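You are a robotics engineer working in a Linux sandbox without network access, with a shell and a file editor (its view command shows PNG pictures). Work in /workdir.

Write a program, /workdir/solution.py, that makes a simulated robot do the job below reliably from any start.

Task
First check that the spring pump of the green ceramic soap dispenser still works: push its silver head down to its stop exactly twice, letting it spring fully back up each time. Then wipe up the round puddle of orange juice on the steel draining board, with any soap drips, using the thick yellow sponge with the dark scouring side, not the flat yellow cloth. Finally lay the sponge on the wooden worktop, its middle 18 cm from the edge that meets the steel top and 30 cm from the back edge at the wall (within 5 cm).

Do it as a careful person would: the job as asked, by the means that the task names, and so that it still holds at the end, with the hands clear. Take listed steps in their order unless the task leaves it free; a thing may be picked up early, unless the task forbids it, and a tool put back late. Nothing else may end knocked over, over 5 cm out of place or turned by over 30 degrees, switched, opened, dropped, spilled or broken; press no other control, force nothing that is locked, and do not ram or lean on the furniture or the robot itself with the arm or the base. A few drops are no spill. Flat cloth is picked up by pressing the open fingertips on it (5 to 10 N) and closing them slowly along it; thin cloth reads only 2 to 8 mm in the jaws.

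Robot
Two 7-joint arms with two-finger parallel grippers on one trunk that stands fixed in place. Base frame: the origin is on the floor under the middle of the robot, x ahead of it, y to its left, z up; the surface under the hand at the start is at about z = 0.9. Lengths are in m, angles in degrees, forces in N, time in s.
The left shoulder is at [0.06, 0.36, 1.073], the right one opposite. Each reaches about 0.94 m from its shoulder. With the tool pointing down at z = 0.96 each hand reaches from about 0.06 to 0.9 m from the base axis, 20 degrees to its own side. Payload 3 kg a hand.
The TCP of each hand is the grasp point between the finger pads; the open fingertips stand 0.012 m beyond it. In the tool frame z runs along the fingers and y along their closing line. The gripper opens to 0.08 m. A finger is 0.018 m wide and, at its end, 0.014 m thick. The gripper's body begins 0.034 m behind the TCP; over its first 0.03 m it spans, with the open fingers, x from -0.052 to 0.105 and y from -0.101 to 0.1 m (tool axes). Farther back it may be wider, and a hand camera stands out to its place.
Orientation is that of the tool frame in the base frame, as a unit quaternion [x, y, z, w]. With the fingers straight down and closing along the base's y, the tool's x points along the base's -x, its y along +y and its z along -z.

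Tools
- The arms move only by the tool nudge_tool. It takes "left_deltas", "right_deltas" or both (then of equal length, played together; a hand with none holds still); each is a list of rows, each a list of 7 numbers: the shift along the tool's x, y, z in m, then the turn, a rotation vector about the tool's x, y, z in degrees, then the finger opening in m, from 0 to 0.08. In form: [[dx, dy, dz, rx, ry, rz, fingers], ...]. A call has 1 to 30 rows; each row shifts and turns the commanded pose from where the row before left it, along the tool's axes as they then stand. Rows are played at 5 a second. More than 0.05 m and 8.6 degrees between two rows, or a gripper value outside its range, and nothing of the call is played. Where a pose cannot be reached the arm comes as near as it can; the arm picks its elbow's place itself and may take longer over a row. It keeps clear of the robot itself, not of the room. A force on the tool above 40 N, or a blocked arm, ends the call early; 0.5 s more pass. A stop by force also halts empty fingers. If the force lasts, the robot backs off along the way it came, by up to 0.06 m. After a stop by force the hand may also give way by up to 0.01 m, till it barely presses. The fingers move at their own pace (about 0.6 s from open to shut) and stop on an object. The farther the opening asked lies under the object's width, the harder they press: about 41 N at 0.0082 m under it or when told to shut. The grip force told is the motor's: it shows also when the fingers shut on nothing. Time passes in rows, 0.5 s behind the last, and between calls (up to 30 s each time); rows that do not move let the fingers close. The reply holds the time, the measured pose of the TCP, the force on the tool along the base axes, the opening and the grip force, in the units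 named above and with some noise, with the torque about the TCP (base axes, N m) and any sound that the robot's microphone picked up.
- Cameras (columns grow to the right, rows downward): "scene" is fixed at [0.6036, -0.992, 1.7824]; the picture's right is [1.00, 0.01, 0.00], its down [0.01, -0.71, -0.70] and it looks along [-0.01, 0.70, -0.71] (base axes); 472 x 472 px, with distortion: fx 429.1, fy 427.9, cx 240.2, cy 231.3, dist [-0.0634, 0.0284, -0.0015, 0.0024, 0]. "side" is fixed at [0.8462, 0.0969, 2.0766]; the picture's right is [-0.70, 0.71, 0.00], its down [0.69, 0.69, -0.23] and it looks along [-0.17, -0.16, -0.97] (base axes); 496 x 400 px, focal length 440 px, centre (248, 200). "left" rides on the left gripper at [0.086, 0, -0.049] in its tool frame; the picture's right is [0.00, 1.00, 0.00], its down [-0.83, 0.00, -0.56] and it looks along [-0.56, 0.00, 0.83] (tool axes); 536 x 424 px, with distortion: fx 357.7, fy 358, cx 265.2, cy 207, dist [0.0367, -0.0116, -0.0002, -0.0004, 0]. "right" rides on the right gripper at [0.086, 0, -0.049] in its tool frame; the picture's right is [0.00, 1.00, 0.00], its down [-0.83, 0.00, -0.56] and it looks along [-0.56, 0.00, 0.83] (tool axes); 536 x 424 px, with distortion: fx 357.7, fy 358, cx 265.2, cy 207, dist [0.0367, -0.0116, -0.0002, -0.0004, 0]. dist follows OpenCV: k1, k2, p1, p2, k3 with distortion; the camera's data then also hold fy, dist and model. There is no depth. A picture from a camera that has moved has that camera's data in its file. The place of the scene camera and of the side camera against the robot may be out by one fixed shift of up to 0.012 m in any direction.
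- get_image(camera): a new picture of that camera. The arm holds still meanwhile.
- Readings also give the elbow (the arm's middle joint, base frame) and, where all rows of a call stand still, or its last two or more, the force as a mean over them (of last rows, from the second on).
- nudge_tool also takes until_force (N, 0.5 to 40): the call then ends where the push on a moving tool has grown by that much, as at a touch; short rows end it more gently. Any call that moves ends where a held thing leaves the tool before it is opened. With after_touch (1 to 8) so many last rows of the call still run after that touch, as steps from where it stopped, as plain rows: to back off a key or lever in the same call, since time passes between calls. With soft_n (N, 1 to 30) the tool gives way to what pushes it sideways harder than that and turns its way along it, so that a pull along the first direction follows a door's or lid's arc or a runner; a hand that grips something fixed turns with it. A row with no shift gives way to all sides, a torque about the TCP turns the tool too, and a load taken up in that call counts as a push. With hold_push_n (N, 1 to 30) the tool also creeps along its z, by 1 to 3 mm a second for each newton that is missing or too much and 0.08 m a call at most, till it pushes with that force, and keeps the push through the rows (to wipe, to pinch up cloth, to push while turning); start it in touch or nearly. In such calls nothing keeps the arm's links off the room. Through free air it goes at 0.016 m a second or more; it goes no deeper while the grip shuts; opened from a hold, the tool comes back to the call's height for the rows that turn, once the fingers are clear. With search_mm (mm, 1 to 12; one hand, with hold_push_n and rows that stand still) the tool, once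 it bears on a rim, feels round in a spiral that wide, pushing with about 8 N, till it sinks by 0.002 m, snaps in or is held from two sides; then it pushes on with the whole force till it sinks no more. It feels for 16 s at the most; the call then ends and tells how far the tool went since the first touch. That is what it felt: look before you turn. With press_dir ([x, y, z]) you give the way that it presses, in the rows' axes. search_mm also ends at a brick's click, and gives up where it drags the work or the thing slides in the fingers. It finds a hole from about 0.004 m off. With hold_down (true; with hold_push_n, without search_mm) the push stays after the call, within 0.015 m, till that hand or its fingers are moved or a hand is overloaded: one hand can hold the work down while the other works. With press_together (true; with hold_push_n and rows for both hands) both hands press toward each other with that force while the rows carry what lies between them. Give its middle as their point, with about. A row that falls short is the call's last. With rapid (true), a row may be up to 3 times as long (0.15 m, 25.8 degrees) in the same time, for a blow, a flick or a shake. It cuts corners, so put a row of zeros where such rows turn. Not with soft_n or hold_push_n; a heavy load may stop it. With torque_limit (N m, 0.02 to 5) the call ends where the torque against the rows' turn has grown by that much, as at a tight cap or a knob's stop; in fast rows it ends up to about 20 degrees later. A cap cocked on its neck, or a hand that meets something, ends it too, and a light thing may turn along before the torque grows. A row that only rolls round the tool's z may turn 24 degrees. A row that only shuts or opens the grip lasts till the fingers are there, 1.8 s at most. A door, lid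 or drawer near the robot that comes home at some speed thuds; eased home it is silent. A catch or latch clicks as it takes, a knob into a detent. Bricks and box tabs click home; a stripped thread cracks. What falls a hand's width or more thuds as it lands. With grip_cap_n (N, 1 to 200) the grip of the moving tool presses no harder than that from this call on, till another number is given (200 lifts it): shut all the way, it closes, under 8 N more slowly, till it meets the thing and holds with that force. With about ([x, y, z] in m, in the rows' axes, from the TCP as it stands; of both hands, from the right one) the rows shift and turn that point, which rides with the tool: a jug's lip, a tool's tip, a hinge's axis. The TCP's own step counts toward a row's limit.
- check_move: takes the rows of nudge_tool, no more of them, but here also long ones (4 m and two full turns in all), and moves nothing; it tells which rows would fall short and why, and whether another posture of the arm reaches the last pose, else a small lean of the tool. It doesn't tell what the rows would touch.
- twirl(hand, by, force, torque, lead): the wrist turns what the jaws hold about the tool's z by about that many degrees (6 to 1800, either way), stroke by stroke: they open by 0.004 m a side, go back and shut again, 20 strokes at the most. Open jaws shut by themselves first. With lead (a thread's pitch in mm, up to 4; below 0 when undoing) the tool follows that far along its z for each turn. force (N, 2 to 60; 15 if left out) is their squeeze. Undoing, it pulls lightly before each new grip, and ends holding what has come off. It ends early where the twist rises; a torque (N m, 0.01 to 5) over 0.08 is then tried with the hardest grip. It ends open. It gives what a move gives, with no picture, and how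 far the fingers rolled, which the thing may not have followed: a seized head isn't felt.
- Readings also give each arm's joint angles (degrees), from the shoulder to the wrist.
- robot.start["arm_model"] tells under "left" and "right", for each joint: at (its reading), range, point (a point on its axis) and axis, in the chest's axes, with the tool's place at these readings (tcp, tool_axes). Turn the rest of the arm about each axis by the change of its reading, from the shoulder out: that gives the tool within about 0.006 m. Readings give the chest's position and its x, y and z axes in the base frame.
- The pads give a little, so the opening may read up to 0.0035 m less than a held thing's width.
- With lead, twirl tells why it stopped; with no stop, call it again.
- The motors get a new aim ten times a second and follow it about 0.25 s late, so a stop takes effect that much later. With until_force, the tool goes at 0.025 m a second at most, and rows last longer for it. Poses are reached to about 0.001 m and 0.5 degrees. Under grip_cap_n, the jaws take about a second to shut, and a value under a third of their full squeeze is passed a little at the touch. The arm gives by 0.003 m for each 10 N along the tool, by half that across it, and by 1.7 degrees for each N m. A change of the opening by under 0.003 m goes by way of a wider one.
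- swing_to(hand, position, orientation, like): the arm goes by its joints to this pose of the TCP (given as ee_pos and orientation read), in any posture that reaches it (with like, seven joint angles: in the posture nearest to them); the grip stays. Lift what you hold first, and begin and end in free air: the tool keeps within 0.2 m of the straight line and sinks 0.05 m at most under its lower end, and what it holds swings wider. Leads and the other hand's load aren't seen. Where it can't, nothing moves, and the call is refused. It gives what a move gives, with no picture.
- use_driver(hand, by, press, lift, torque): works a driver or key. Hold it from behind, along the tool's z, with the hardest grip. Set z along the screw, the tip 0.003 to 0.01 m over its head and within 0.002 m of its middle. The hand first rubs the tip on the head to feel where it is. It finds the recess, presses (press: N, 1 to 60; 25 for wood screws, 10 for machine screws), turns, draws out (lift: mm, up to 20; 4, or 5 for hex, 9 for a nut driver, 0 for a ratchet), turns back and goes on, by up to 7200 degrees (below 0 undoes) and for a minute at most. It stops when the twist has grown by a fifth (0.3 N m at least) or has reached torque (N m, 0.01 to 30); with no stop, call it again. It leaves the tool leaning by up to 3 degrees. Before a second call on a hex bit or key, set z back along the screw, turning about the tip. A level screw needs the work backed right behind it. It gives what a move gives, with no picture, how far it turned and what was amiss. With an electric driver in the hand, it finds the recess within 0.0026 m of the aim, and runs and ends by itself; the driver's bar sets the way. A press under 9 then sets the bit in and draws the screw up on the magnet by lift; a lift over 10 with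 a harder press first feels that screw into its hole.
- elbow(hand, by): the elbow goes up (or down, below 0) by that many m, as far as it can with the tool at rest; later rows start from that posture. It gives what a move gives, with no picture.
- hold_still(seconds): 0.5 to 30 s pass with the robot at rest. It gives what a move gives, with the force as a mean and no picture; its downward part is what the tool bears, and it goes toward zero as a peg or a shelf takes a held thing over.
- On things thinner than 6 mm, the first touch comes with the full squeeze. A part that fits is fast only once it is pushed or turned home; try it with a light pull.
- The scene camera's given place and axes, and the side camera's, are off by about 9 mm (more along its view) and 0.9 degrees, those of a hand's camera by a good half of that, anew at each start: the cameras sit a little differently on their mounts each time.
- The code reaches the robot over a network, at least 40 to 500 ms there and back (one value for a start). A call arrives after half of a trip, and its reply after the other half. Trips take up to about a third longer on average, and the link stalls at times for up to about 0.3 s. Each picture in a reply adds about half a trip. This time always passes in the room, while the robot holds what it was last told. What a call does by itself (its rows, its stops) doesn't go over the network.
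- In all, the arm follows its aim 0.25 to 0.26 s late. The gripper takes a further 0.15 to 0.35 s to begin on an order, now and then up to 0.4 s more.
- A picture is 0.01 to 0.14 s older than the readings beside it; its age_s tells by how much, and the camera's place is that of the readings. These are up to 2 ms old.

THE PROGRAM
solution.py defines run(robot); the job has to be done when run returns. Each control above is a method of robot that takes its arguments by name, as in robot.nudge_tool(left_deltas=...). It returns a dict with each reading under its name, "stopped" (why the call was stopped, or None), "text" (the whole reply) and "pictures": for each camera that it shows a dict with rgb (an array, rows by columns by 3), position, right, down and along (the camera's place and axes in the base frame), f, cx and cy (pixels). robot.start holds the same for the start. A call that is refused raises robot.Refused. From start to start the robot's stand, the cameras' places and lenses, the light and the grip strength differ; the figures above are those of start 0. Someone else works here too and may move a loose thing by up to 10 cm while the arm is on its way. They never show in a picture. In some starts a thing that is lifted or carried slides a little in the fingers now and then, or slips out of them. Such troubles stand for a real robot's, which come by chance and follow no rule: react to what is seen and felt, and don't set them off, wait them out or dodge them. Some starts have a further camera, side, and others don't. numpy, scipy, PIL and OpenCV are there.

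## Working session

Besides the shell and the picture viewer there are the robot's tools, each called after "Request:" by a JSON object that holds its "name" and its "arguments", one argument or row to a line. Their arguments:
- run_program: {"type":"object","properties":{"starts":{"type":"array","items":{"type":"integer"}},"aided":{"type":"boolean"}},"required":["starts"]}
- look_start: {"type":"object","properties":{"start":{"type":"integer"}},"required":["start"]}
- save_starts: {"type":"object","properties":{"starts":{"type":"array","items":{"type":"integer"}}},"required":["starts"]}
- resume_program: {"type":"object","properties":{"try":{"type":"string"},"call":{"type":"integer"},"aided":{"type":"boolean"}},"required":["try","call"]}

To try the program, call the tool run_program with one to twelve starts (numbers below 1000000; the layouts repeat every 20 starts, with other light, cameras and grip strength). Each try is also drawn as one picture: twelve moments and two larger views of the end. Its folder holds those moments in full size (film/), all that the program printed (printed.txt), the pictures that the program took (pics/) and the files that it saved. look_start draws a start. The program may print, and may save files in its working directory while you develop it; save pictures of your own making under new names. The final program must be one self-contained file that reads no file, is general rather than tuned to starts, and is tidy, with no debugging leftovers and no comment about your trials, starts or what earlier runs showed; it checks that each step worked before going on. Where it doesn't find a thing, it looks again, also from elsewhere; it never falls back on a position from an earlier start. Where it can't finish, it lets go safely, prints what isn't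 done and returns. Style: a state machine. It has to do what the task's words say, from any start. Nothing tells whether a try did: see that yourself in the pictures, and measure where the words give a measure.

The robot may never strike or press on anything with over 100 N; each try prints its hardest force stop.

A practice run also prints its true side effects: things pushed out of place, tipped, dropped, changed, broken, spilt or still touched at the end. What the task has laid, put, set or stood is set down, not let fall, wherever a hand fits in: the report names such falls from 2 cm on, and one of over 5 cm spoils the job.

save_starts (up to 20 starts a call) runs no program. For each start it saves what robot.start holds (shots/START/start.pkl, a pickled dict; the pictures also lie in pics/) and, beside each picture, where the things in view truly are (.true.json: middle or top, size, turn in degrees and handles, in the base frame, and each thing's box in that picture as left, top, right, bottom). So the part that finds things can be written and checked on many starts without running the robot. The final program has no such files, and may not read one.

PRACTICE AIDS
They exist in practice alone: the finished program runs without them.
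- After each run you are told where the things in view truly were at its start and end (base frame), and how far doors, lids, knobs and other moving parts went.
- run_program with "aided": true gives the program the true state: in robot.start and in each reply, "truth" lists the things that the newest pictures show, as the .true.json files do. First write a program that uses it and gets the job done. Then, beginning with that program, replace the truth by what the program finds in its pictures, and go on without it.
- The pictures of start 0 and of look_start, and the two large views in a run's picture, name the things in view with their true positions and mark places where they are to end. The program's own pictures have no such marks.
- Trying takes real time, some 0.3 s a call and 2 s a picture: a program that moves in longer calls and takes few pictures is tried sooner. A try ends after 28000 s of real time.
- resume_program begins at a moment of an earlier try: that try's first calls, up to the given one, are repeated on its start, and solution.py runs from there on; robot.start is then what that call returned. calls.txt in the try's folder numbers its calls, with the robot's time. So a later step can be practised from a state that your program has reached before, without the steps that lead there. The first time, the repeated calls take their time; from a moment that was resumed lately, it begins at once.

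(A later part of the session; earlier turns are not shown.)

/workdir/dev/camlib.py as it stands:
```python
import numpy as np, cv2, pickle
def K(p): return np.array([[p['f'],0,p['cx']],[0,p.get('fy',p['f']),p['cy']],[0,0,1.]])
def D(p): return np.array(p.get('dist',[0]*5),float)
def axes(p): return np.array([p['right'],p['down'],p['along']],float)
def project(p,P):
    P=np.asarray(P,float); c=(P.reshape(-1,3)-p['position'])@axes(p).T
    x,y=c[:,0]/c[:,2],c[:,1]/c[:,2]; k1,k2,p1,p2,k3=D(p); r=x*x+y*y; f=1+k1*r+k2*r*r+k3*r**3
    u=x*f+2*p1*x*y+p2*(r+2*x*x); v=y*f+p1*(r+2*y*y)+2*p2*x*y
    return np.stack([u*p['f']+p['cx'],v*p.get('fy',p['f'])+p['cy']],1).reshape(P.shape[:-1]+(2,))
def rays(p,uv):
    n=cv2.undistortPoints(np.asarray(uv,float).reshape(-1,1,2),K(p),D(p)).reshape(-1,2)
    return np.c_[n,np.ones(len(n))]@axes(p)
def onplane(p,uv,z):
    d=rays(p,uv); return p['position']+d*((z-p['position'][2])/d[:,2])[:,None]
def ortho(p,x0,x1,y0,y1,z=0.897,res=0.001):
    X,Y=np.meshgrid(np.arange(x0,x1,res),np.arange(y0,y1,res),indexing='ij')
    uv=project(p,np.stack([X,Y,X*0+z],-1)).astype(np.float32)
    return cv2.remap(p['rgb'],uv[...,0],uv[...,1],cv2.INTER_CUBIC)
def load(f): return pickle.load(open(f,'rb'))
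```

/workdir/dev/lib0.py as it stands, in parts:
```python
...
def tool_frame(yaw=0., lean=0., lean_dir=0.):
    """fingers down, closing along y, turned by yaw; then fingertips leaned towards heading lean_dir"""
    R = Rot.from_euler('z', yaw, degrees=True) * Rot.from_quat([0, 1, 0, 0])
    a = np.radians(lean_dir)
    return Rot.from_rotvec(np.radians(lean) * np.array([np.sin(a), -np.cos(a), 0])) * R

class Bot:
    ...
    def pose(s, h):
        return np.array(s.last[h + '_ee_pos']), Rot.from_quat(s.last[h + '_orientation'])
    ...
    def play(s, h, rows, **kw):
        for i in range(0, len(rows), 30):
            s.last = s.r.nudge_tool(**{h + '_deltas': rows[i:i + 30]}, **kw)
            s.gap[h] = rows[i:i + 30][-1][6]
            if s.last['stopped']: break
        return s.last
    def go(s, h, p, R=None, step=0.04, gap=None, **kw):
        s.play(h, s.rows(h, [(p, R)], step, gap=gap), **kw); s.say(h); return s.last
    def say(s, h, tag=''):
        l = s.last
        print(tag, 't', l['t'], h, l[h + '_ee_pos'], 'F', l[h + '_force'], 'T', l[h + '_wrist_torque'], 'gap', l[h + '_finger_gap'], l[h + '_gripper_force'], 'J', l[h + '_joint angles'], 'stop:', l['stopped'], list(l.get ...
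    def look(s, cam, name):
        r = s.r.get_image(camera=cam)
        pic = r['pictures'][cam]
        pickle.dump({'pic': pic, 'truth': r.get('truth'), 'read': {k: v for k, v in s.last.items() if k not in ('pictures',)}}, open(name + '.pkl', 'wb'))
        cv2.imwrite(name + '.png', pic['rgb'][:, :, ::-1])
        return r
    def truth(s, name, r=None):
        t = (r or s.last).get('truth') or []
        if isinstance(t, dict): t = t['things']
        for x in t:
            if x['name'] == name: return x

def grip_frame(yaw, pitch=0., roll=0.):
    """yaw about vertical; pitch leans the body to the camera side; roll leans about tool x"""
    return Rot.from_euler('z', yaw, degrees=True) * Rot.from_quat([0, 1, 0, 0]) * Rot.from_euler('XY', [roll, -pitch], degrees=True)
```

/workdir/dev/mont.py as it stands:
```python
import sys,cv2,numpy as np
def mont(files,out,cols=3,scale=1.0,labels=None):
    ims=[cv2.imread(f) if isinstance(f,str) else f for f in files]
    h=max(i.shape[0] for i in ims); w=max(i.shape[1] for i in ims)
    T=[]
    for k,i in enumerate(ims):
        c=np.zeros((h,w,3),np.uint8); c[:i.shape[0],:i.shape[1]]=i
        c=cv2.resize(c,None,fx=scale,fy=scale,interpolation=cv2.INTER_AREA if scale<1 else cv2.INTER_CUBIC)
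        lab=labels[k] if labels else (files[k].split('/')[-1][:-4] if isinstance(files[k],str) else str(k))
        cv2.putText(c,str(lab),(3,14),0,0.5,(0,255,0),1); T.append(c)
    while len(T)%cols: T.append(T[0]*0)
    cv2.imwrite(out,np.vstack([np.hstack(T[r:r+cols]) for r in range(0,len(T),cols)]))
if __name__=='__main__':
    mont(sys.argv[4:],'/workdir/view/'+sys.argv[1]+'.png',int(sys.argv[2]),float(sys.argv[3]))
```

Request:
{"name": "run_program", "arguments": {
  "starts": [0],
  "aided": true
}}

```text
start 0: the program ran to its end; ended at 42 s after 36 calls; force stops 0; side effects: sponge is still touched; sponge was laid on the spill, not wiped over it; picture: runs/003_start0/film.png
truly, at the start (base frame, m): soap pump middle [0.58, 0.02, 1.053], slid to -0.0 (shut 0.0, open 0.016); scouring sponge middle [0.857, 0.203, 0.924]; narrow wooden worktop top [0.62, -0.43, 0.9], turned -90.0 degrees; tap spout middle [0.748, 0.548, 1.173], turned to 35.1 degrees (shut 35.0, open -45.0); tumbler middle [0.52, -0.36, 0.946], turned -90.0 degrees; soap dispenser middle [0.595, 0.02, 0.96], turned -90.0 degrees
truly, at the end (base frame, m): soap pump middle [0.58, 0.02, 1.053], slid to -0.0 (shut 0.0, open 0.016); scouring sponge middle [0.45, 0.152, 0.989]; narrow wooden worktop top [0.62, -0.43, 0.9], turned -90.0 degrees; soap dispenser middle [0.595, 0.02, 0.96], turned -90.0 degrees; sponge cloth middle [0.801, 0.181, 0.899]; tumbler middle [0.52, -0.36, 0.946], turned -90.0 degrees; mug middle [0.48, -0.52, 0.947], turned 150.0 degrees
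truly, parts that move: soap pump slides from 0 (shut) to 16 (open) mm: -0 at the start, -0 to -0 on the way, -0 at the end; tap spout turns from 35 (shut) to -45 (open) degrees: 35.1 at the start, 35.1 to 35.1 on the way, 35.1 at the end; tap lever turns from 0 (shut) to 32 (open) degrees: 0 at the start, 0 to 0 on the way, 0 at the end
 -87.6] stop: None []
 t 18.8 left [0.8556, 0.2034, 0.9778] F [-0.7, -0.3, -0.8] T [0.02, 0.0, 0.0] gap 0.0799 0.1 J [-5.9, 44.5, 21.2, 77.3, -3.5, 37.0, -84.1] stop: None []
 t 22.3 left [0.8578, 0.2036, 0.933] F [0.7, 0.2, 1.6] T [0.01, 0.05, 0.06] gap 0.0798 0.3 J [-5.5, 48.2, 20.7, 77.9, -4.2, 32.5, -84.6] stop: stopped in row 10 (left hand): the force on the tool changed by as much as was asked; the commanded pose now lies on the row's line, as far along as the tool got []
grip t 24.9 left [0.8576, 0.2038, 0.9325] F [0.3, -0.2, 0.8] T [-0.01, -0.02, 0.02] gap 0.0605 2.8 J [-5.6, 48.2, 20.7, 78.0, -4.2, 32.4, -84.6] stop: None []
grip t 26.6 left [0.8576, 0.2038, 0.9327] F [-0.2, -0.6, 0.8] T [0.0, 0.02, 0.01] gap 0.05 5.0 J [-5.6, 48.2, 20.7, 78.0, -4.2, 32.4, -84.6] stop: stopped in row 3 (left hand): the held thing left the tool; the commanded pose is now the measured one []
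grip t 28.5 left [0.8574, 0.2039, 0.933] F [0.5, 0.6, 0.4] T [-0.03, -0.01, 0.02] gap 0.0411 7.7 J [-5.6, 48.1, 20.7, 78.1, -4.2, 32.3, -84.6] stop: stopped in row 3 (left hand): the held thing left the tool; the commanded pose is now the measured one []
grip t 30.5 left [0.8573, 0.204, 0.9333] F [-1.0, -0.2, 1.7] T [-0.03, -0.02, -0.04] gap 0.0321 11.3 J [-5.7, 48.0, 20.8, 78.2, -4.2, 32.2, -84.7] stop: None []
{'name': 'scouring sponge', 'centre': [0.862, 0.205, 0.924], 'corners': [[0.894, 0.163, 0.905], [0.892, 0.248, 0.905], [0.831, 0.245, 0.942], [0.833, 0.162, 0.933]], 'top_z': 0.948}
 t 32.9 left [0.8481, 0.2033, 0.9859] F [0.8, 0.3, -0.8] T [-0.01, 0.0, 0.03] gap 0.0321 11.6 J [-6.6, 42.3, 21.8, 80.1, -3.4, 36.4, -83.8] stop: None []
{'name': 'scouring sponge', 'centre': [0.853, 0.204, 0.975], 'corners': [[0.885, 0.163, 0.954], [0.882, 0.248, 0.955], [0.822, 0.244, 0.986], [0.824, 0.161, 0.984]], 'top_z': 1.0}
 t 36.7 left [0.6498, 0.198, 1.0504] F [-0.1, 0.8, 0.0] T [-0.02, 0.01, 0.01] gap 0.0321 10.7 J [-15.1, 11.7, 28.5, 109.8, 10.6, 57.0, -82.4] stop: None []
{'name': 'scouring sponge', 'centre': [0.65, 0.199, 1.038], 'corners': [[0.685, 0.163, 1.042], [0.684, 0.238, 1.044], [0.613, 0.233, 1.035], [0.614, 0.16, 1.034]], 'top_z': 1.07}
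 t 40.7 left [0.4502, 0.1514, 1.0015] F [-0.1, 0.3, -0.1] T [0.02, 0.01, 0.05] gap 0.0321 10.9 J [-14.9, -25.1, 47.2, 152.9, 19.1, 32.7, 16.2] stop: None []
{'name': 'scouring sponge', 'centre': [0.45, 0.152, 0.989], 'corners': [[0.488, 0.116, 0.984], [0.486, 0.186, 0.993], [0.411, 0.186, 0.996], [0.415, 0.115, 0.986]], 'top_z': 1.021}
```

```bash
cd /workdir/runs/003_start0; head -18 printed.txt | cut -c1-260; python3 /workdir/dev/mont.py m 4 0.85 b0.png b1.png b4.png b5.png b6.png b7.png b8.png b9.png b10.png b11.png b2.png b3.png
```

```text
 t 2.0 right [0.348, -0.3544, 1.299] F [0.6, -0.4, 0.3] T [0.01, 0.03, -0.01] gap 0.0801 0.1 J [8.7, -44.9, -4.3, 124.3, -2.9, 100.4, 5.0] stop: None []
 t 4.5 left [0.7355, 0.2012, 1.0988] F [0.4, -0.1, 0.5] T [0.02, -0.02, -0.01] gap 0.0799 0.2 J [7.9, 26.5, 7.0, 77.8, -3.2, 76.0, 14.9] stop: None []
0 0 left hand would fall short: row 13 (row 13: the arm is stretched; short by 0.015 m and 6.0 degrees; no clear posture reaches the last pose from here; it does with the tool turned by [0.0, -30.0, 0.0] degrees about the base axes)
0 -10 every row is in reach
0 -15 every row is in reach
0 -20 every row is in reach
0 -25 every row is in reach
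0 -30 every row is in reach
15 0 every row is in reach
15 -10 every row is in reach
15 -15 every row is in reach
15 -20 every row is in reach
15 -25 every row is in reach
15 -30 every row is in reach
 t 12.0 left [0.8078, 0.2437, 1.0773] F [-1.3, 0.6, 0.3] T [0.03, -0.01, 0.03] gap 0.0799 0.0 J [-13.6, 27.8, 24.9, 89.9, 1.7, 40.8, -87.6] stop: None []
 t 18.8 left [0.8556, 0.2034, 0.9778] F [-0.7, -0.3, -0.8] T [0.02, 0.0, 0.0] gap 0.0799 0.1 J [-5.9, 44.5, 21.2, 77.3, -3.5, 37.0, -84.1] stop: None []
 t 22.3 left [0.8578, 0.2036, 0.933] F [0.7, 0.2, 1.6] T [0.01, 0.05, 0.06] gap 0.0798 0.3 J [-5.5, 48.2, 20.7, 77.9, -4.2, 32.5, -84.6] stop: stopped in row 10 (left hand): the force on the tool changed by as much as was asked; the commanded pose now lies on 
grip t 24.9 left [0.8576, 0.2038, 0.9325] F [0.3, -0.2, 0.8] T [-0.01, -0.02, 0.02] gap 0.0605 2.8 J [-5.6, 48.2, 20.7, 78.0, -4.2, 32.4, -84.6] stop: None []
```

View /workdir/view/m.png

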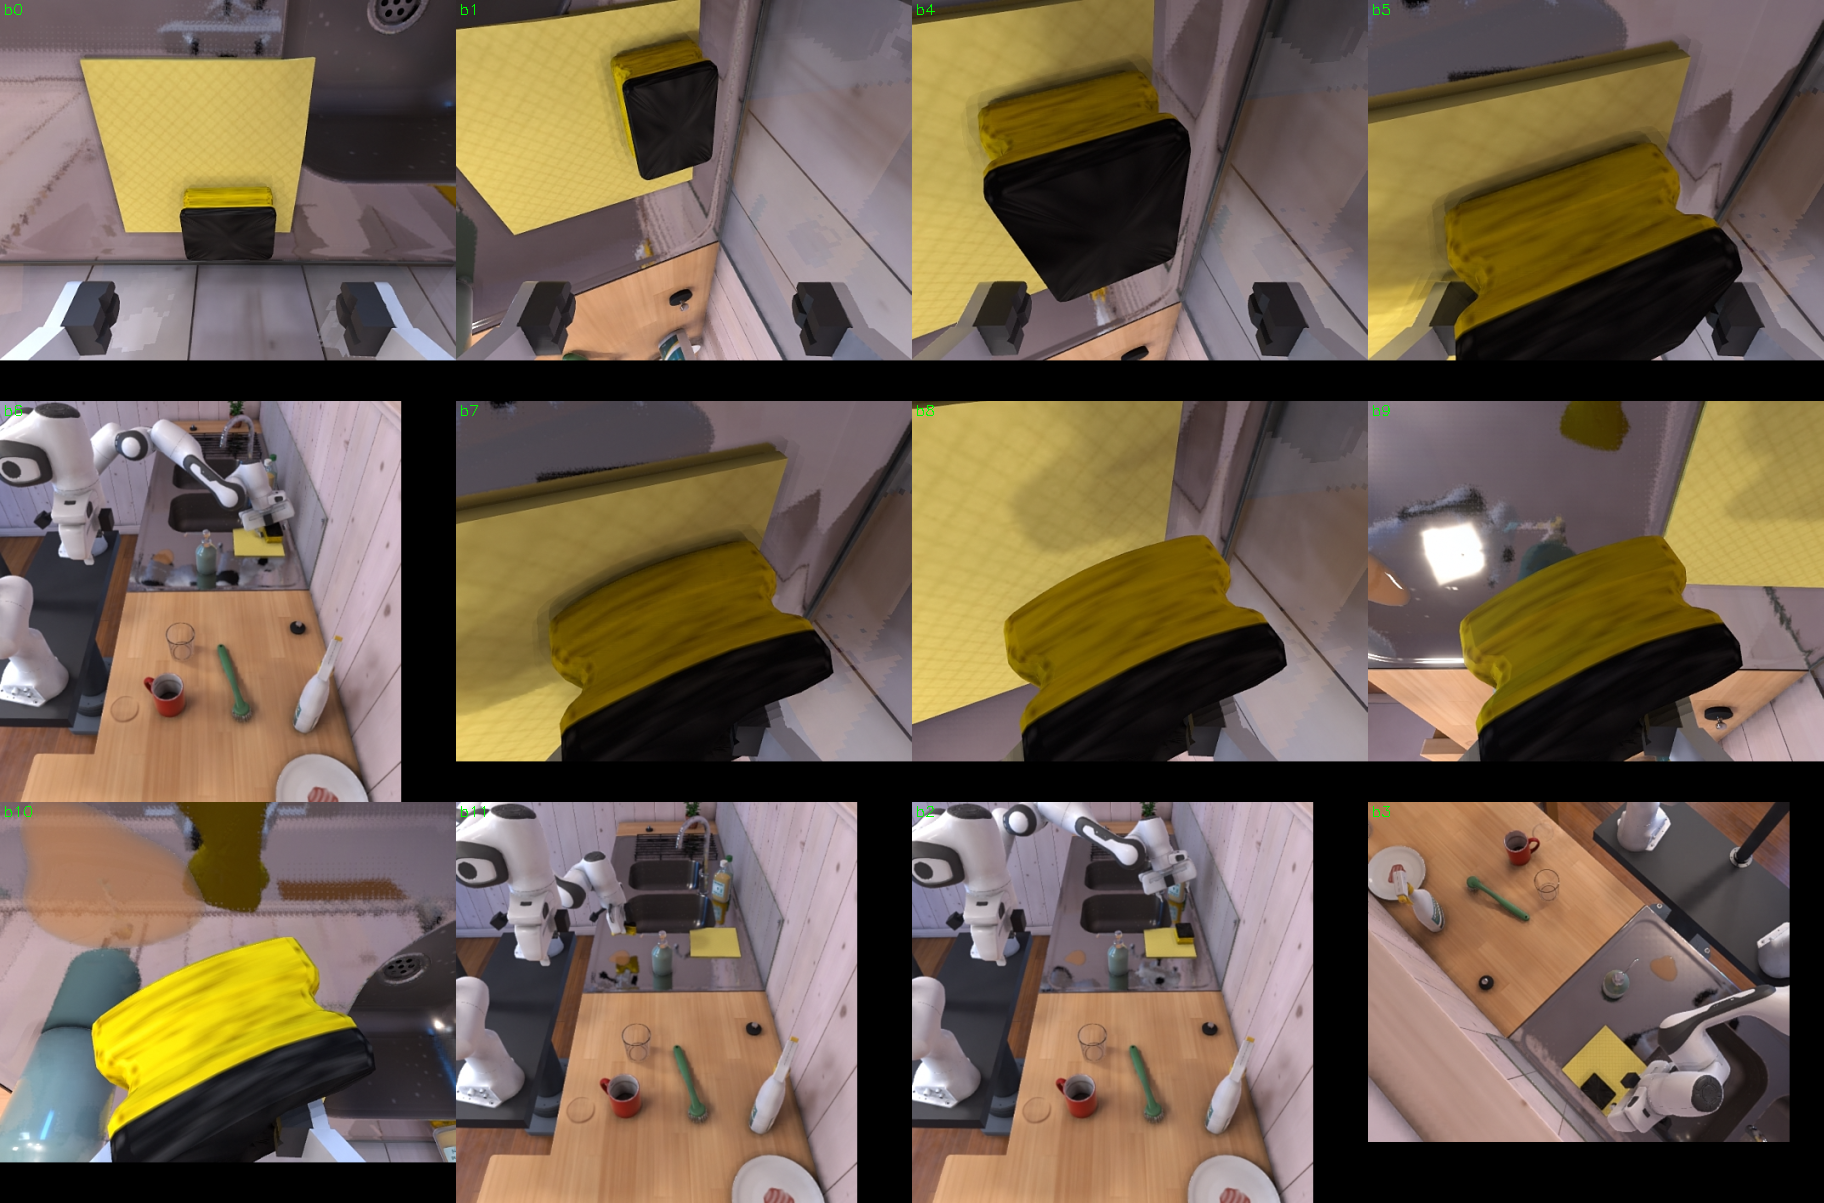

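```bash
cd /workdir/dev && cat > e3.py <<'EOF'
def run(robot):
    b = Bot(robot)
    c = np.array(b.truth('scouring sponge')['centre'])
    head = np.array(b.truth('soap pump')['handles'][0])
    D = tool_frame()
    b.go('right', [0.35, -0.35, 1.3], D)
    b.go('left', head + [0, 0, 0.06], D, gap=0.0)
    for k in range(2):
        b.go('left', head + [0, 0, 0.018], D, step=0.01)
        for i in range(14):
            b.play('left', [[0, 0, 0.004, 0, 0, 0, 0]] + [[0, 0, 0, 0, 0, 0, 0]] * 2); b.say('left', 'dn')
            if abs(b.last['left_force'][2]) > 20: break
        b.go('left', head + [0, 0, 0.04], D, step=0.01)
    b.go('left', head + [0, 0.1, 0.12], D, gap=0.08)
    view = ([0.40, head[1] - 0.02, 1.2], tool_frame(0, -15, 0))
    R = grip_frame(-90, 20, -20)
    b.go('left', c + [-0.05, 0.04, 0.15], R)
    b.go('right', *view); b.look('right', 'c0'); b.go('right', [0.35, -0.35, 1.3], D)
    g = c + [0, 0, 0.011]
    b.go('left', g + [0, 0, 0.05], R, step=0.02)
    b.go('left', g, R, step=0.005, until_force=6)
    b.play('left', [[0, 0, 0, 0, 0, 0, 0.025]] * 5); b.say('left', 'grip')
    b.go('left', g + [-0.01, 0, 0.04], R, step=0.01)
    b.go('left', [0.62, 0.19, 0.98], R, step=0.02)
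    W = grip_frame(0, 20, -20)
    b.go('left', [0.45, 0.16, 0.98], W, step=0.02)
    b.go('left', [0.44, 0.09, 0.945], W, step=0.02)
    r = b.look('left', 'c1'); print(b.truth('scouring sponge', r))
    for i in range(12):
        p, Q = b.pose('left')
        b.play('left', [[*Q.inv().apply([0, 0, -0.003]), 0, 0, 0, 0.025]] + [[0, 0, 0, 0, 0, 0, 0.025]] * 3); b.say('left', 'dn')
        if abs(b.last['left_force'][2]) > 4: break
    r = b.look('left', 'c2'); print(b.truth('scouring sponge', r))
    z = b.pose('left')[0][2]
    def rel(d):
        p, Q = b.pose('left'); n = int(np.ceil(np.linalg.norm(d) / 0.01))
        b.play('left', [[*Q.inv().apply(np.array(d) / n), 0, 0, 0, 0.025]] * n); b.say('left', 'wipe')
    rel([0, 0.04, 0]); rel([0, -0.08, 0]); rel([0, 0.08, 0])
    rel([0, 0, 0.05]); rel([0, 0.1, 0.0])
    b.go('right', *view); b.look('right', 'c3'); b.go('right', [0.35, -0.35, 1.3], D)
    rel([0, -0.21, 0.0]); rel([0, 0, -0.05])
    rel([0.06, 0, 0])
    r = b.look('left', 'c4'); print(b.truth('scouring sponge', r), b.truth('soap dispenser', r))
    b.look('scene', 'c5'); b.look('side', 'c6')
    rel([0, -0.03, 0]); rel([0, 0.06, 0]); rel([0, -0.03, 0]); rel([-0.06, 0, 0])
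    rel([0, 0, 0.05]); rel([0, 0.21, 0.0])
    b.go('right', *view); b.look('right', 'c7'); b.go('right', [0.35, -0.35, 1.3], D)
EOF
cat lib0.py e3.py > ../solution.py
```

```text
(no output)
```

Request:
{"name": "run_program", "arguments": {
  "starts": [0],
  "aided": true
}}

```text
start 0: the program ran to its end; ended at 122 s after 67 calls; force stops 0; side effects: sponge is still touched; picture: runs/004_start0/film.png
truly, at the start (base frame, m): soap pump middle [0.58, 0.02, 1.053], slid to -0.0 (shut 0.0, open 0.016); scouring sponge middle [0.857, 0.203, 0.924]; narrow wooden worktop top [0.62, -0.43, 0.9], turned -90.0 degrees; tap spout middle [0.748, 0.548, 1.173], turned to 35.1 degrees (shut 35.0, open -45.0); tumbler middle [0.52, -0.36, 0.946], turned -90.0 degrees; soap dispenser middle [0.595, 0.02, 0.96], turned -90.0 degrees
truly, at the end (base frame, m): soap pump middle [0.58, 0.02, 1.053], slid to -0.0 (shut 0.0, open 0.016); scouring sponge middle [0.441, 0.236, 0.963]; narrow wooden worktop top [0.62, -0.43, 0.9], turned -90.0 degrees; soap dispenser middle [0.595, 0.02, 0.96], turned -90.0 degrees; sponge cloth middle [0.811, 0.182, 0.899]; tumbler middle [0.52, -0.36, 0.946], turned -90.0 degrees; mug middle [0.48, -0.52, 0.947], turned 150.0 degrees
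truly, parts that move: soap pump slides from 0 (shut) to 16 (open) mm: -0 at the start, -0 to 16 on the way, -0 at the end; tap spout turns from 35 (shut) to -45 (open) degrees: 35.1 at the start, 35.1 to 35.1 on the way, 35.1 at the end; tap lever turns from 0 (shut) to 32 (open) degrees: 0 at the start, 0 to 0 on the way, 0 at the end; tap mixer knob turns from 0 (shut) to 60 (open) degrees: 0 at the start, 0 to 0 on the way, 0 at the end
 T [0.04, 0.0, 0.04] gap 0.0277 13.3 J [-16.3, -27.1, 44.4, 160.0, -14.9, 30.8, 35.1] stop: None []
 t 89.2 right [0.4026, -0.0012, 1.1998] F [-0.7, -0.1, 0.2] T [0.02, 0.0, 0.02] gap 0.0801 0.2 J [17.3, -5.2, 23.6, 103.7, 11.9, 92.5, 40.0] stop: None []
 t 92.5 right [0.3489, -0.3498, 1.2971] F [0.5, 0.7, 0.3] T [-0.02, 0.01, 0.02] gap 0.0801 0.0 J [7.8, -44.7, -3.3, 124.6, -2.2, 100.0, 4.9] stop: None []
wipe t 97.4 left [0.4413, 0.0198, 0.9752] F [-0.6, 0.5, -0.8] T [0.0, 0.0, -0.02] gap 0.0277 13.5 J [-24.6, 12.0, 75.8, 129.9, -46.9, 60.1, 76.3] stop: None []
wipe t 99.2 left [0.4413, 0.0191, 0.9258] F [-1.4, 0.7, 7.4] T [0.06, -0.05, 0.04] gap 0.0278 13.4 J [-14.8, 20.1, 65.9, 130.2, -56.8, 60.1, 84.7] stop: None []
wipe t 101.2 left [0.4993, 0.0185, 0.9264] F [-2.7, 0.7, 5.5] T [0.06, 0.0, 0.06] gap 0.0278 13.7 J [-12.0, 26.8, 60.5, 122.2, -61.2, 62.9, 81.2] stop: None []
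{'name': 'scouring sponge', 'centre': [0.499, 0.023, 0.918], 'corners': [[0.541, -0.007, 0.935], [0.54, 0.055, 0.899], [0.455, 0.053, 0.902], [0.46, -0.009, 0.927]], 'top_z': 0.942} {'name': 'soap dispenser', 'centre': [0.595, 0.02, 0.96], 'size': [0.076, 0.076, 0.126], 'yaw': -90.0, 'tilt': 0, 'foot_top_z': [0.897, 1.023]}
wipe t 103.9 left [0.5017, -0.0096, 0.9265] F [0.3, 2.8, 5.0] T [0.12, -0.01, 0.02] gap 0.0278 13.5 J [-6.5, 30.3, 58.3, 117.2, -61.7, 66.2, 82.1] stop: None []
wipe t 105.9 left [0.5014, 0.0485, 0.926] F [0.1, -1.9, 3.6] T [0.06, -0.01, 0.03] gap 0.0278 14.6 J [-17.3, 22.8, 61.7, 126.6, -60.5, 58.6, 79.5] stop: None []
wipe t 107.3 left [0.5017, 0.0218, 0.926] F [-0.5, 2.7, 4.8] T [0.1, 0.0, -0.01] gap 0.0278 13.4 J [-12.7, 27.0, 60.8, 122.2, -61.6, 62.9, 81.1] stop: None []
wipe t 109.2 left [0.4422, 0.0201, 0.9266] F [2.1, 0.0, 4.5] T [0.07, 0.03, -0.07] gap 0.0278 14.1 J [-15.9, 20.5, 67.0, 130.3, -57.4, 60.4, 84.8] stop: None []
wipe t 111.0 left [0.4407, 0.0196, 0.9754] F [0.3, 1.1, -0.4] T [0.01, -0.02, -0.02] gap 0.0277 13.0 J [-24.2, 11.2, 75.3, 130.2, -46.5, 59.7, 76.4] stop: None []
wipe t 116.0 left [0.4408, 0.2306, 0.9759] F [-0.5, -0.7, 0.2] T [0.0, 0.0, -0.01] gap 0.0277 13.6 J [-16.0, -26.9, 43.8, 159.9, -14.9, 31.1, 34.5] stop: None []
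 t 118.8 right [0.3985, 0.0041, 1.2051] F [-0.6, -0.2, 0.3] T [0.02, -0.01, 0.01] gap 0.0801 0.1 J [16.3, -5.1, 25.3, 102.7, 11.9, 93.2, 40.7] stop: None []
 t 122.2 right [0.3479, -0.3536, 1.2973] F [-0.6, -0.5, 0.0] T [-0.01, 0.03, -0.01] gap 0.0801 0.1 J [6.5, -44.7, -3.0, 124.4, -1.9, 100.4, 4.3] stop: None []
```

```bash
cd /workdir/runs/004_start0; head -52 printed.txt | sed -E 's/ J \[.*\] stop/ stop/; s/ T \[[^]]*\]//' | cut -c1-200; python3 /workdir/dev/mont.py m 4 0.85 c0.png c1.png c2.png c3.png c4.png c5.png c6.png c7.png
```

```text
 t 1.9 right [0.3478, -0.3547, 1.2987] F [0.0, 0.5, 1.3] gap 0.0801 0.1 stop: None []
 t 4.8 left [0.5936, 0.0195, 1.1196] F [-0.2, 0.0, -0.8] gap 0.0001 20.0 stop: None []
 t 6.3 left [0.5958, 0.0196, 1.0818] F [0.6, 0.2, -0.8] gap 0.0001 19.8 stop: None []
dn t 7.7 left [0.5957, 0.0198, 1.0776] F [-0.2, -0.1, 0.1] gap 0.0001 19.9 stop: None []
dn t 9.1 left [0.5955, 0.0197, 1.0741] F [-0.1, -0.1, 2.3] gap 0.0001 19.4 stop: None []
dn t 10.5 left [0.5962, 0.0194, 1.0722] F [-2.2, 0.0, 4.2] gap 0.0001 21.0 stop: None []
dn t 11.8 left [0.5956, 0.0201, 1.0689] F [-1.0, -0.9, 7.1] gap 0.0001 19.9 stop: None []
dn t 13.2 left [0.5961, 0.0195, 1.0655] F [-1.9, 0.8, 9.1] gap 0.0001 19.9 stop: None []
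dn t 14.6 left [0.5957, 0.0199, 1.0628] F [-1.4, -0.4, 9.5] gap 0.0001 20.2 stop: None []
dn t 16.0 left [0.5958, 0.0198, 1.06] F [-1.8, -0.1, 11.0] gap 0.0001 19.9 stop: None []
dn t 17.4 left [0.5957, 0.0195, 1.0581] F [-1.7, 3.2, 13.8] gap 0.0001 19.8 stop: None []
dn t 18.8 left [0.5961, 0.0194, 1.058] F [-4.7, 1.4, 20.5] gap 0.0001 20.2 stop: None []
 t 20.5 left [0.5949, 0.0202, 1.0911] F [0.0, 0.3, 0.4] gap 0.0001 20.1 stop: None []
 t 21.7 left [0.5957, 0.0205, 1.0793] F [-0.9, -0.2, 0.6] gap 0.0001 19.9 stop: None []
dn t 23.1 left [0.5955, 0.0206, 1.0754] F [-1.1, 1.2, 0.3] gap 0.0001 20.1 stop: None []
dn t 24.5 left [0.5957, 0.0203, 1.0734] F [-1.5, 0.2, 4.6] gap 0.0001 19.6 stop: None []
dn t 25.9 left [0.5956, 0.0204, 1.0708] F [0.8, 0.6, 5.3] gap 0.0001 19.8 stop: None []
dn t 27.2 left [0.5957, 0.0203, 1.0676] F [-2.0, 1.2, 7.5] gap 0.0001 19.9 stop: None []
dn t 28.6 left [0.5957, 0.0202, 1.064] F [-1.4, 2.0, 9.7] gap 0.0001 19.5 stop: None []
dn t 30.0 left [0.5959, 0.02, 1.0612] F [-1.4, 1.7, 10.5] gap 0.0001 20.0 stop: None []
dn t 31.4 left [0.5961, 0.0197, 1.058] F [-2.0, 2.7, 11.5] gap 0.0001 19.2 stop: None []
dn t 32.8 left [0.5959, 0.0198, 1.0579] F [-1.4, 2.9, 19.6] gap 0.0001 19.6 stop: None []
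dn t 34.1 left [0.5959, 0.0198, 1.0578] F [-2.1, 3.1, 22.7] gap 0.0001 19.9 stop: None []
 t 35.9 left [0.5947, 0.0203, 1.0874] F [0.4, -1.0, 0.5] gap 0.0001 19.5 stop: None []
 t 37.5 left [0.596, 0.1206, 1.1831] F [0.7, -0.3, 0.2] gap 0.08 0.1 stop: None []
 t 41.2 left [0.8056, 0.2424, 1.0723] F [1.2, 0.6, -0.2] gap 0.08 0.0 stop: None []
 t 44.2 right [0.4019, 0.0065, 1.2004] F [-0.2, -0.1, -0.1] gap 0.0801 0.1 stop: None []
 t 47.4 right [0.3507, -0.3519, 1.3019] F [0.3, 0.7, -0.6] gap 0.0801 0.0 stop: None []
 t 49.5 left [0.8575, 0.2019, 0.9875] F [-0.2, 0.8, -0.9] gap 0.08 0.1 stop: None []
 t 52.5 left [0.858, 0.2036, 0.9339] F [0.8, -0.2, -0.4] gap 0.08 0.1 stop: None []
grip t 55.2 left [0.8575, 0.2038, 0.9345] F [-0.4, -0.2, 2.4] gap 0.0279 13.9 stop: None []
 t 57.0 left [0.8478, 0.2013, 0.9733] F [1.1, -0.6, -0.5] gap 0.0278 12.8 stop: None []
 t 60.2 left [0.6193, 0.1911, 0.9817] F [0.4, 0.4, 0.6] gap 0.0278 13.2 stop: None []
 t 63.6 left [0.449, 0.16, 0.9799] F [-0.4, 1.1, 0.5] gap 0.0278 13.1 stop: None []
 t 65.2 left [0.4412, 0.0889, 0.9433] F [-0.4, 0.5, -0.4] gap 0.0278 12.9 stop: None []
{'name': 'scouring sponge', 'centre': [0.441, 0.094, 0.929], 'corners': [[0.483, 0.065, 0.939], [0.482, 0.125, 0.907], [0.399, 0.124, 0.91], [0.404, 0.061, 0.915]], 'top_z': 0.956}
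dn t 67.2 left [0.4404, 0.0889, 0.9398] F [-0.6, -0.2, 0.1] gap 0.0278 13.4 stop: None []
dn t 68.8 left [0.4405, 0.0889, 0.9369] F [0.3, -0.4, 1.2] gap 0.0278 13.3 stop: None []
dn t 70.4 left [0.4394, 0.0892, 0.9348] F [0.7, 0.1, -0.2] gap 0.0278 13.3 stop: None []
dn t 71.9 left [0.4403, 0.0886, 0.9318] F [-0.8, 0.9, 1.4] gap 0.0278 13.8 stop: None []
dn t 73.5 left [0.4399, 0.0887, 0.9288] F [-0.9, 0.3, 3.9] gap 0.0279 14.2 stop: None []
dn t 75.1 left [0.4397, 0.0886, 0.9266] F [-0.9, -0.6, 5.8] gap 0.0279 13.8 stop: None []
{'name': 'scouring sponge', 'centre': [0.44, 0.093, 0.918], 'corners': [[0.482, 0.062, 0.936], [0.483, 0.124, 0.9], [0.398, 0.124, 0.901], [0.4, 0.062, 0.927]], 'top_z': 0.942}
wipe t 77.1 left [0.441, 0.1285, 0.9272] F [-0.3, -1.9, 4.3] gap 0.0279 14.1 stop: None []
wipe t 79.5 left [0.4404, 0.0507, 0.9263] F [0.1, 2.2, 5.9] gap 0.0279 14.5 stop: None []
wipe t 81.9 left [0.4392, 0.1269, 0.9262] F [1.6, -2.0, 3.9] gap 0.0281 14.1 stop: None []
wipe t 83.7 left [0.4409, 0.1304, 0.9761] F [-0.5, -0.5, 0.3] gap 0.0277 13.5 stop: None []
wipe t 86.5 left [0.4406, 0.2296, 0.9757] F [0.1, -0.8, -0.6] gap 0.0277 13.3 stop: None []
 t 89.2 right [0.4026, -0.0012, 1.1998] F [-0.7, -0.1, 0.2] gap 0.0801 0.2 stop: None []
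 t 92.5 right [0.3489, -0.3498, 1.2971] F [0.5, 0.7, 0.3] gap 0.0801 0.0 stop: None []
wipe t 97.4 left [0.4413, 0.0198, 0.9752] F [-0.6, 0.5, -0.8] gap 0.0277 13.5 stop: None []
wipe t 99.2 left [0.4413, 0.0191, 0.9258] F [-1.4, 0.7, 7.4] gap 0.0278 13.4 stop: None []
```

View /workdir/view/m.png

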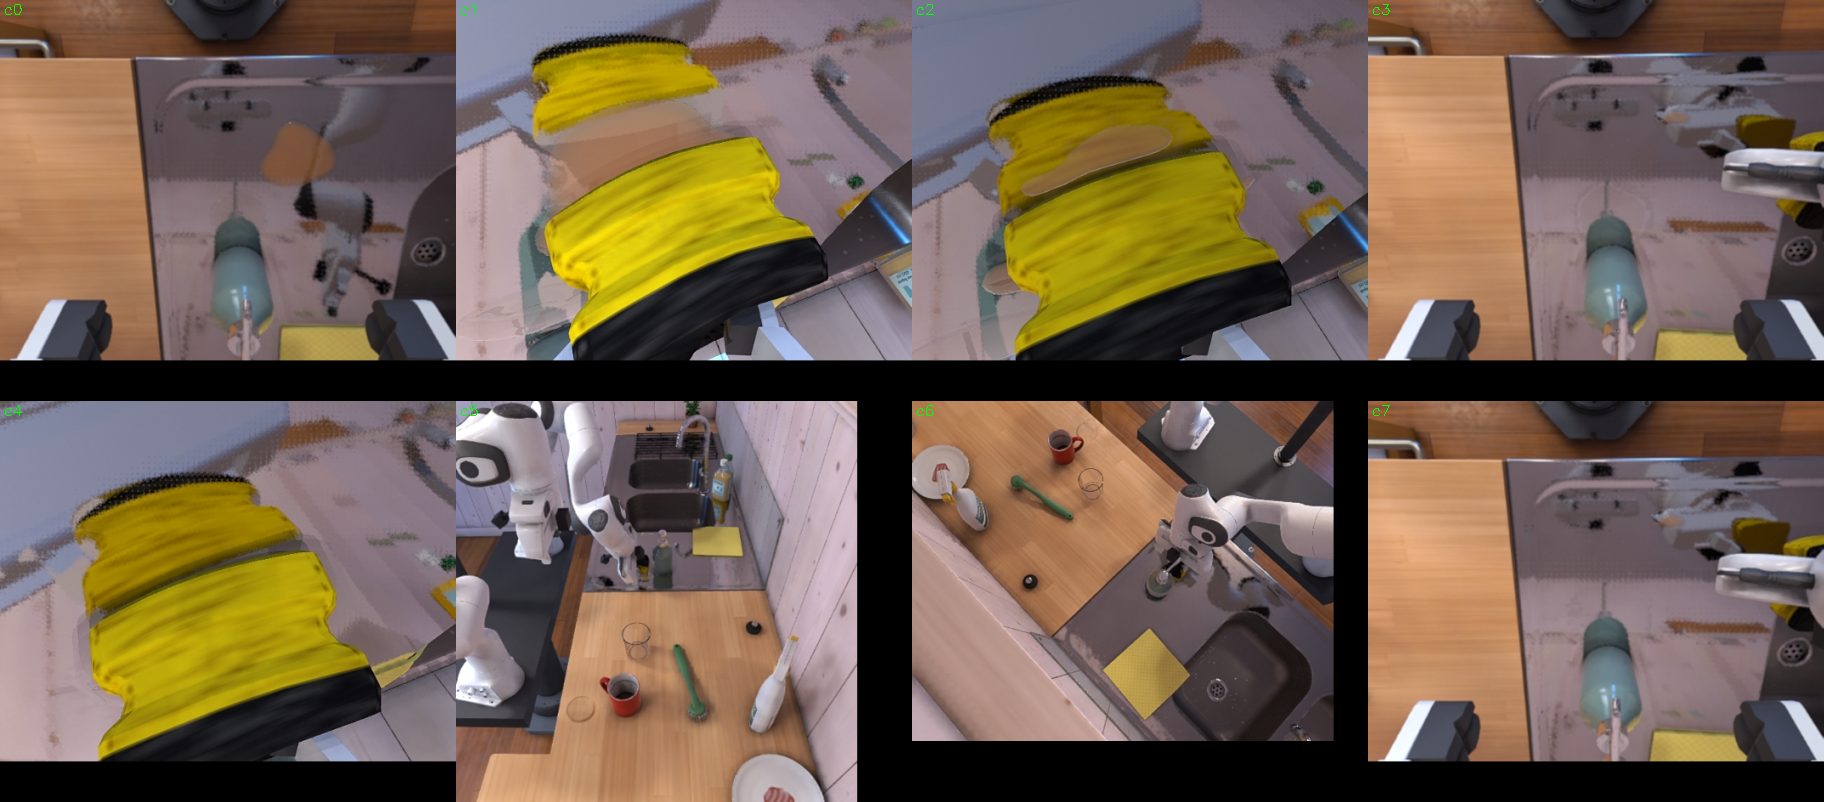

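```bash
cd /workdir/runs/004_start0; python3 -c "
import sys; sys.path.insert(0,'/workdir/dev')
from camlib import *
for d,ns in (('../003_start0/',['b%d'%i for i in range(12)]),('',['c%d'%i for i in range(8)])):
  for n in ns:
    x=load(d+n+'.pkl')
    print(n,x['read']['t'],[(t['centre'],t['corners']) for t in x['truth'] if t['name']=='sponge cloth'], [t['name'] for t in x['truth']])
"; ls -l --time-style=full-iso c0.png c1.png c3.png c7.png solution.py printed.txt; ls -l --time-style=full-iso ../00[23]_start0/{solution.py,printed.txt}; ps aux | head -20
```

```text
b0 4.5 [([0.797, 0.179, 0.899], [[0.891, 0.085, 0.9], [0.891, 0.274, 0.9], [0.702, 0.273, 0.891], [0.701, 0.085, 0.9]])] ['soap pump', 'scouring sponge', 'narrow wooden worktop', 'sponge cloth', 'soap dispenser', 'bottle cap', 'tap spout', 'dish soap bottle', 'tumbler', 'bottle cap', 'mug', 'dish soap bottle']
b1 12.0 [([0.797, 0.179, 0.899], [[0.891, 0.085, 0.9], [0.891, 0.274, 0.9], [0.702, 0.273, 0.891], [0.701, 0.085, 0.9]])] ['soap pump', 'scouring sponge', 'narrow wooden worktop', 'sponge cloth', 'bottle cap', 'dish soap bottle', 'tap spout', 'soap dispenser', 'bottle cap', 'dish soap bottle', 'tumbler', 'mug']
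b2 12.0 [([0.797, 0.179, 0.899], [[0.891, 0.085, 0.9], [0.891, 0.274, 0.9], [0.702, 0.273, 0.891], [0.701, 0.085, 0.9]])] ['soap pump', 'scouring sponge', 'narrow wooden worktop', 'sponge cloth', 'dish soap bottle', 'tap spout', 'soap dispenser', 'tumbler', 'mug']
b3 12.0 [([0.797, 0.179, 0.899], [[0.891, 0.085, 0.9], [0.891, 0.274, 0.9], [0.702, 0.273, 0.891], [0.701, 0.085, 0.9]])] ['soap pump', 'scouring sponge', 'narrow wooden worktop', 'sponge cloth', 'dish soap bottle', 'tap spout', 'soap dispenser', 'tumbler', 'mug']
b4 18.8 [([0.797, 0.179, 0.899], [[0.891, 0.085, 0.9], [0.891, 0.274, 0.9], [0.702, 0.273, 0.891], [0.701, 0.085, 0.9]])] ['soap pump', 'scouring sponge', 'narrow wooden worktop', 'sponge cloth', 'dish soap bottle', 'soap dispenser', 'tumbler', 'tap spout', 'mug']
b5 22.3 [([0.799, 0.18, 0.899], [[0.892, 0.084, 0.9], [0.896, 0.273, 0.9], [0.707, 0.275, 0.888], [0.702, 0.088, 0.9]])] ['soap pump', 'scouring sponge', 'narrow wooden worktop', 'sponge cloth', 'dish soap bottle', 'soap dispenser', 'tumbler', 'mug', 'tap spout']
b6 22.3 [([0.799, 0.18, 0.899], [[0.892, 0.084, 0.9], [0.896, 0.273, 0.9], [0.707, 0.275, 0.888], [0.702, 0.088, 0.9]])] ['soap pump', 'scouring sponge', 'narrow wooden worktop', 'sponge cloth', 'dish soap bottle', 'soap dispenser', 'bottle cap', 'dish soap bottle', 'bottle cap', 'tumbler', 'mug', 'tap spout']
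b7 30.5 [([0.801, 0.181, 0.899], [[0.899, 0.272, 0.9], [0.711, 0.276, 0.886], [0.703, 0.09, 0.9], [0.893, 0.084, 0.9]])] ['soap pump', 'scouring sponge', 'narrow wooden worktop', 'sponge cloth', 'dish soap bottle', 'soap dispenser', 'bottle cap', 'dish soap bottle', 'bottle cap', 'tumbler', 'mug', 'tap spout']
b8 32.9 [([0.801, 0.181, 0.899], [[0.899, 0.272, 0.9], [0.711, 0.276, 0.887], [0.703, 0.09, 0.9], [0.893, 0.084, 0.9]])] ['soap pump', 'scouring sponge', 'narrow wooden worktop', 'sponge cloth', 'dish soap bottle', 'soap dispenser', 'bottle cap', 'dish soap bottle', 'bottle cap', 'tap spout', 'tumbler', 'mug']
b9 36.7 [([0.801, 0.181, 0.899], [[0.899, 0.272, 0.9], [0.711, 0.276, 0.887], [0.703, 0.09, 0.9], [0.893, 0.084, 0.9]])] ['soap pump', 'scouring sponge', 'narrow wooden worktop', 'soap dispenser', 'sponge cloth', 'bottle cap', 'tap spout', 'dish soap bottle', 'tumbler', 'mug', 'bottle cap']
b10 40.7 [([0.801, 0.181, 0.899], [[0.899, 0.272, 0.9], [0.711, 0.276, 0.887], [0.703, 0.09, 0.9], [0.893, 0.084, 0.9]])] ['soap pump', 'scouring sponge', 'narrow wooden worktop', 'soap dispenser', 'sponge cloth', 'tumbler', 'mug']
b11 40.7 [([0.801, 0.181, 0.899], [[0.899, 0.272, 0.9], [0.711, 0.276, 0.887], [0.703, 0.09, 0.9], [0.893, 0.084, 0.9]])] ['soap pump', 'scouring sponge', 'narrow wooden worktop', 'soap dispenser', 'sponge cloth', 'tumbler', 'mug']
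c0 44.2 [([0.797, 0.179, 0.899], [[0.891, 0.085, 0.9], [0.891, 0.274, 0.9], [0.702, 0.273, 0.891], [0.701, 0.085, 0.9]])] ['soap pump', 'scouring sponge', 'narrow wooden worktop', 'sponge cloth', 'bottle cap', 'dish soap bottle', 'soap dispenser', 'tap spout', 'bottle cap', 'dish soap bottle', 'tap lever', 'tap mixer knob']
c1 65.2 [([0.811, 0.182, 0.899], [[0.912, 0.271, 0.9], [0.723, 0.279, 0.887], [0.711, 0.093, 0.9], [0.9, 0.082, 0.9]])] ['soap pump', 'scouring sponge', 'narrow wooden worktop', 'soap dispenser', 'sponge cloth', 'tumbler', 'mug']
c2 75.1 [([0.811, 0.182, 0.899], [[0.912, 0.271, 0.9], [0.723, 0.279, 0.887], [0.711, 0.093, 0.9], [0.9, 0.082, 0.9]])] ['soap pump', 'scouring sponge', 'narrow wooden worktop', 'soap dispenser', 'sponge cloth', 'tumbler', 'mug']
c3 89.2 [([0.811, 0.182, 0.899], [[0.912, 0.271, 0.9], [0.723, 0.279, 0.887], [0.711, 0.093, 0.9], [0.9, 0.082, 0.9]])] ['soap pump', 'scouring sponge', 'narrow wooden worktop', 'soap dispenser', 'sponge cloth']
c4 101.2 [([0.811, 0.182, 0.899], [[0.912, 0.271, 0.9], [0.723, 0.279, 0.887], [0.711, 0.093, 0.9], [0.9, 0.082, 0.9]])] ['soap pump', 'scouring sponge', 'narrow wooden worktop', 'soap dispenser', 'sponge cloth', 'tumbler', 'mug']
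c5 101.2 [([0.811, 0.182, 0.899], [[0.912, 0.271, 0.9], [0.723, 0.279, 0.887], [0.711, 0.093, 0.9], [0.9, 0.082, 0.9]])] ['soap pump', 'scouring sponge', 'narrow wooden worktop', 'soap dispenser', 'sponge cloth', 'tumbler', 'mug']
c6 101.2 [([0.811, 0.182, 0.899], [[0.912, 0.271, 0.9], [0.723, 0.279, 0.887], [0.711, 0.093, 0.9], [0.9, 0.082, 0.9]])] ['soap pump', 'scouring sponge', 'narrow wooden worktop', 'soap dispenser', 'sponge cloth', 'tumbler', 'mug']
c7 118.8 [([0.811, 0.182, 0.899], [[0.912, 0.271, 0.9], [0.723, 0.279, 0.887], [0.711, 0.093, 0.9], [0.9, 0.082, 0.9]])] ['soap pump', 'scouring sponge', 'narrow wooden worktop', 'soap dispenser', 'sponge cloth']
-rw-r--r-- 1 agent agent 268380 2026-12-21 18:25:12.964670424 +0000 c0.png
-rw-r--r-- 1 agent agent 317464 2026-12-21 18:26:54.716670424 +0000 c1.png
-rw-r--r-- 1 agent agent 274341 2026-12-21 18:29:07.724670424 +0000 c3.png
-rw-r--r-- 1 agent agent 275845 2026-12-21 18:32:19.432670424 +0000 c7.png
-rw-r--r-- 1 agent agent   9938 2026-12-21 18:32:30.477290944 +0000 printed.txt
-rw-r--r-- 1 agent agent   5280 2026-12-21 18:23:45.241791714 +0000 solution.py
-rw-r--r-- 1 agent agent 7362 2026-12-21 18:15:29.532670424 +0000 ../002_start0/printed.txt
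-rw-r--r-- 1 agent agent 3883 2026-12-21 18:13:37.941867461 +0000 ../002_start0/solution.py
-rw-r--r-- 1 agent agent 3481 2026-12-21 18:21:08.908670424 +0000 ../003_start0/printed.txt
-rw-r--r-- 1 agent agent 4294 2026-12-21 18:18:38.238785866 +0000 ../003_start0/solution.py
USER       PID %CPU %MEM    VSZ   RSS TTY      STAT START   TIME COMMAND
root         1  0.1  0.2  61772 10844 ?        S<Ll 18:03   0:03 /process_api --firecracker-init --addr 0.0.0.0:2024 --max-ws-buffer-size 32768 --block-local-connections --log-vsock-port 5002 --control-vsock-port 5001 --listen-vsock-port 2024 --tcp-readiness-only --auth-required
root         2  0.0  0.0      0     0 ?        S    18:03   0:00 [kthreadd]
root         3  0.0  0.0      0     0 ?        S    18:03   0:00 [pool_workqueue_release]
root         4  0.0  0.0      0     0 ?        I<   18:03   0:00 [kworker/R-rcu_gp]
root         5  0.0  0.0      0     0 ?        I<   18:03   0:00 [kworker/R-sync_wq]
root         6  0.0  0.0      0     0 ?        I<   18:03   0:00 [kworker/R-kvfree_rcu_reclaim]
root         7  0.0  0.0      0     0 ?        I<   18:03   0:00 [kworker/R-slub_flushwq]
root         8  0.0  0.0      0     0 ?        I<   18:03   0:00 [kworker/R-netns]
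root        10  0.0  0.0      0     0 ?        I<   18:03   0:00 [kworker/0:0H-kblockd]
root        11  0.0  0.0      0     0 ?        I    18:03   0:00 [kworker/0:1-virtio_vsock]
root        12  0.0  0.0      0     0 ?        I    18:03   0:00 [kworker/u8:0-kvfree_rcu_reclaim]
root        13  0.0  0.0      0     0 ?        I<   18:03   0:00 [kworker/R-mm_percpu_wq]
root        14  0.0  0.0      0     0 ?        S    18:03   0:00 [ksoftirqd/0]
root        15  0.0  0.0      0     0 ?        I    18:03   0:00 [rcu_preempt]
root        16  0.0  0.0      0     0 ?        S    18:03   0:00 [rcu_exp_par_gp_kthread_worker/0]
root        17  0.0  0.0      0     0 ?        S    18:03   0:00 [rcu_exp_gp_kthread_worker]
root        18  0.0  0.0      0     0 ?        S    18:03   0:00 [migration/0]
root        19  0.0  0.0      0     0 ?        I<   18:03   0:00 [kworker/R-vmap_drain]
root        20  0.0  0.0      0     0 ?        I<   18:03   0:00 [kworker/R-vmap_drain_helpers]
```

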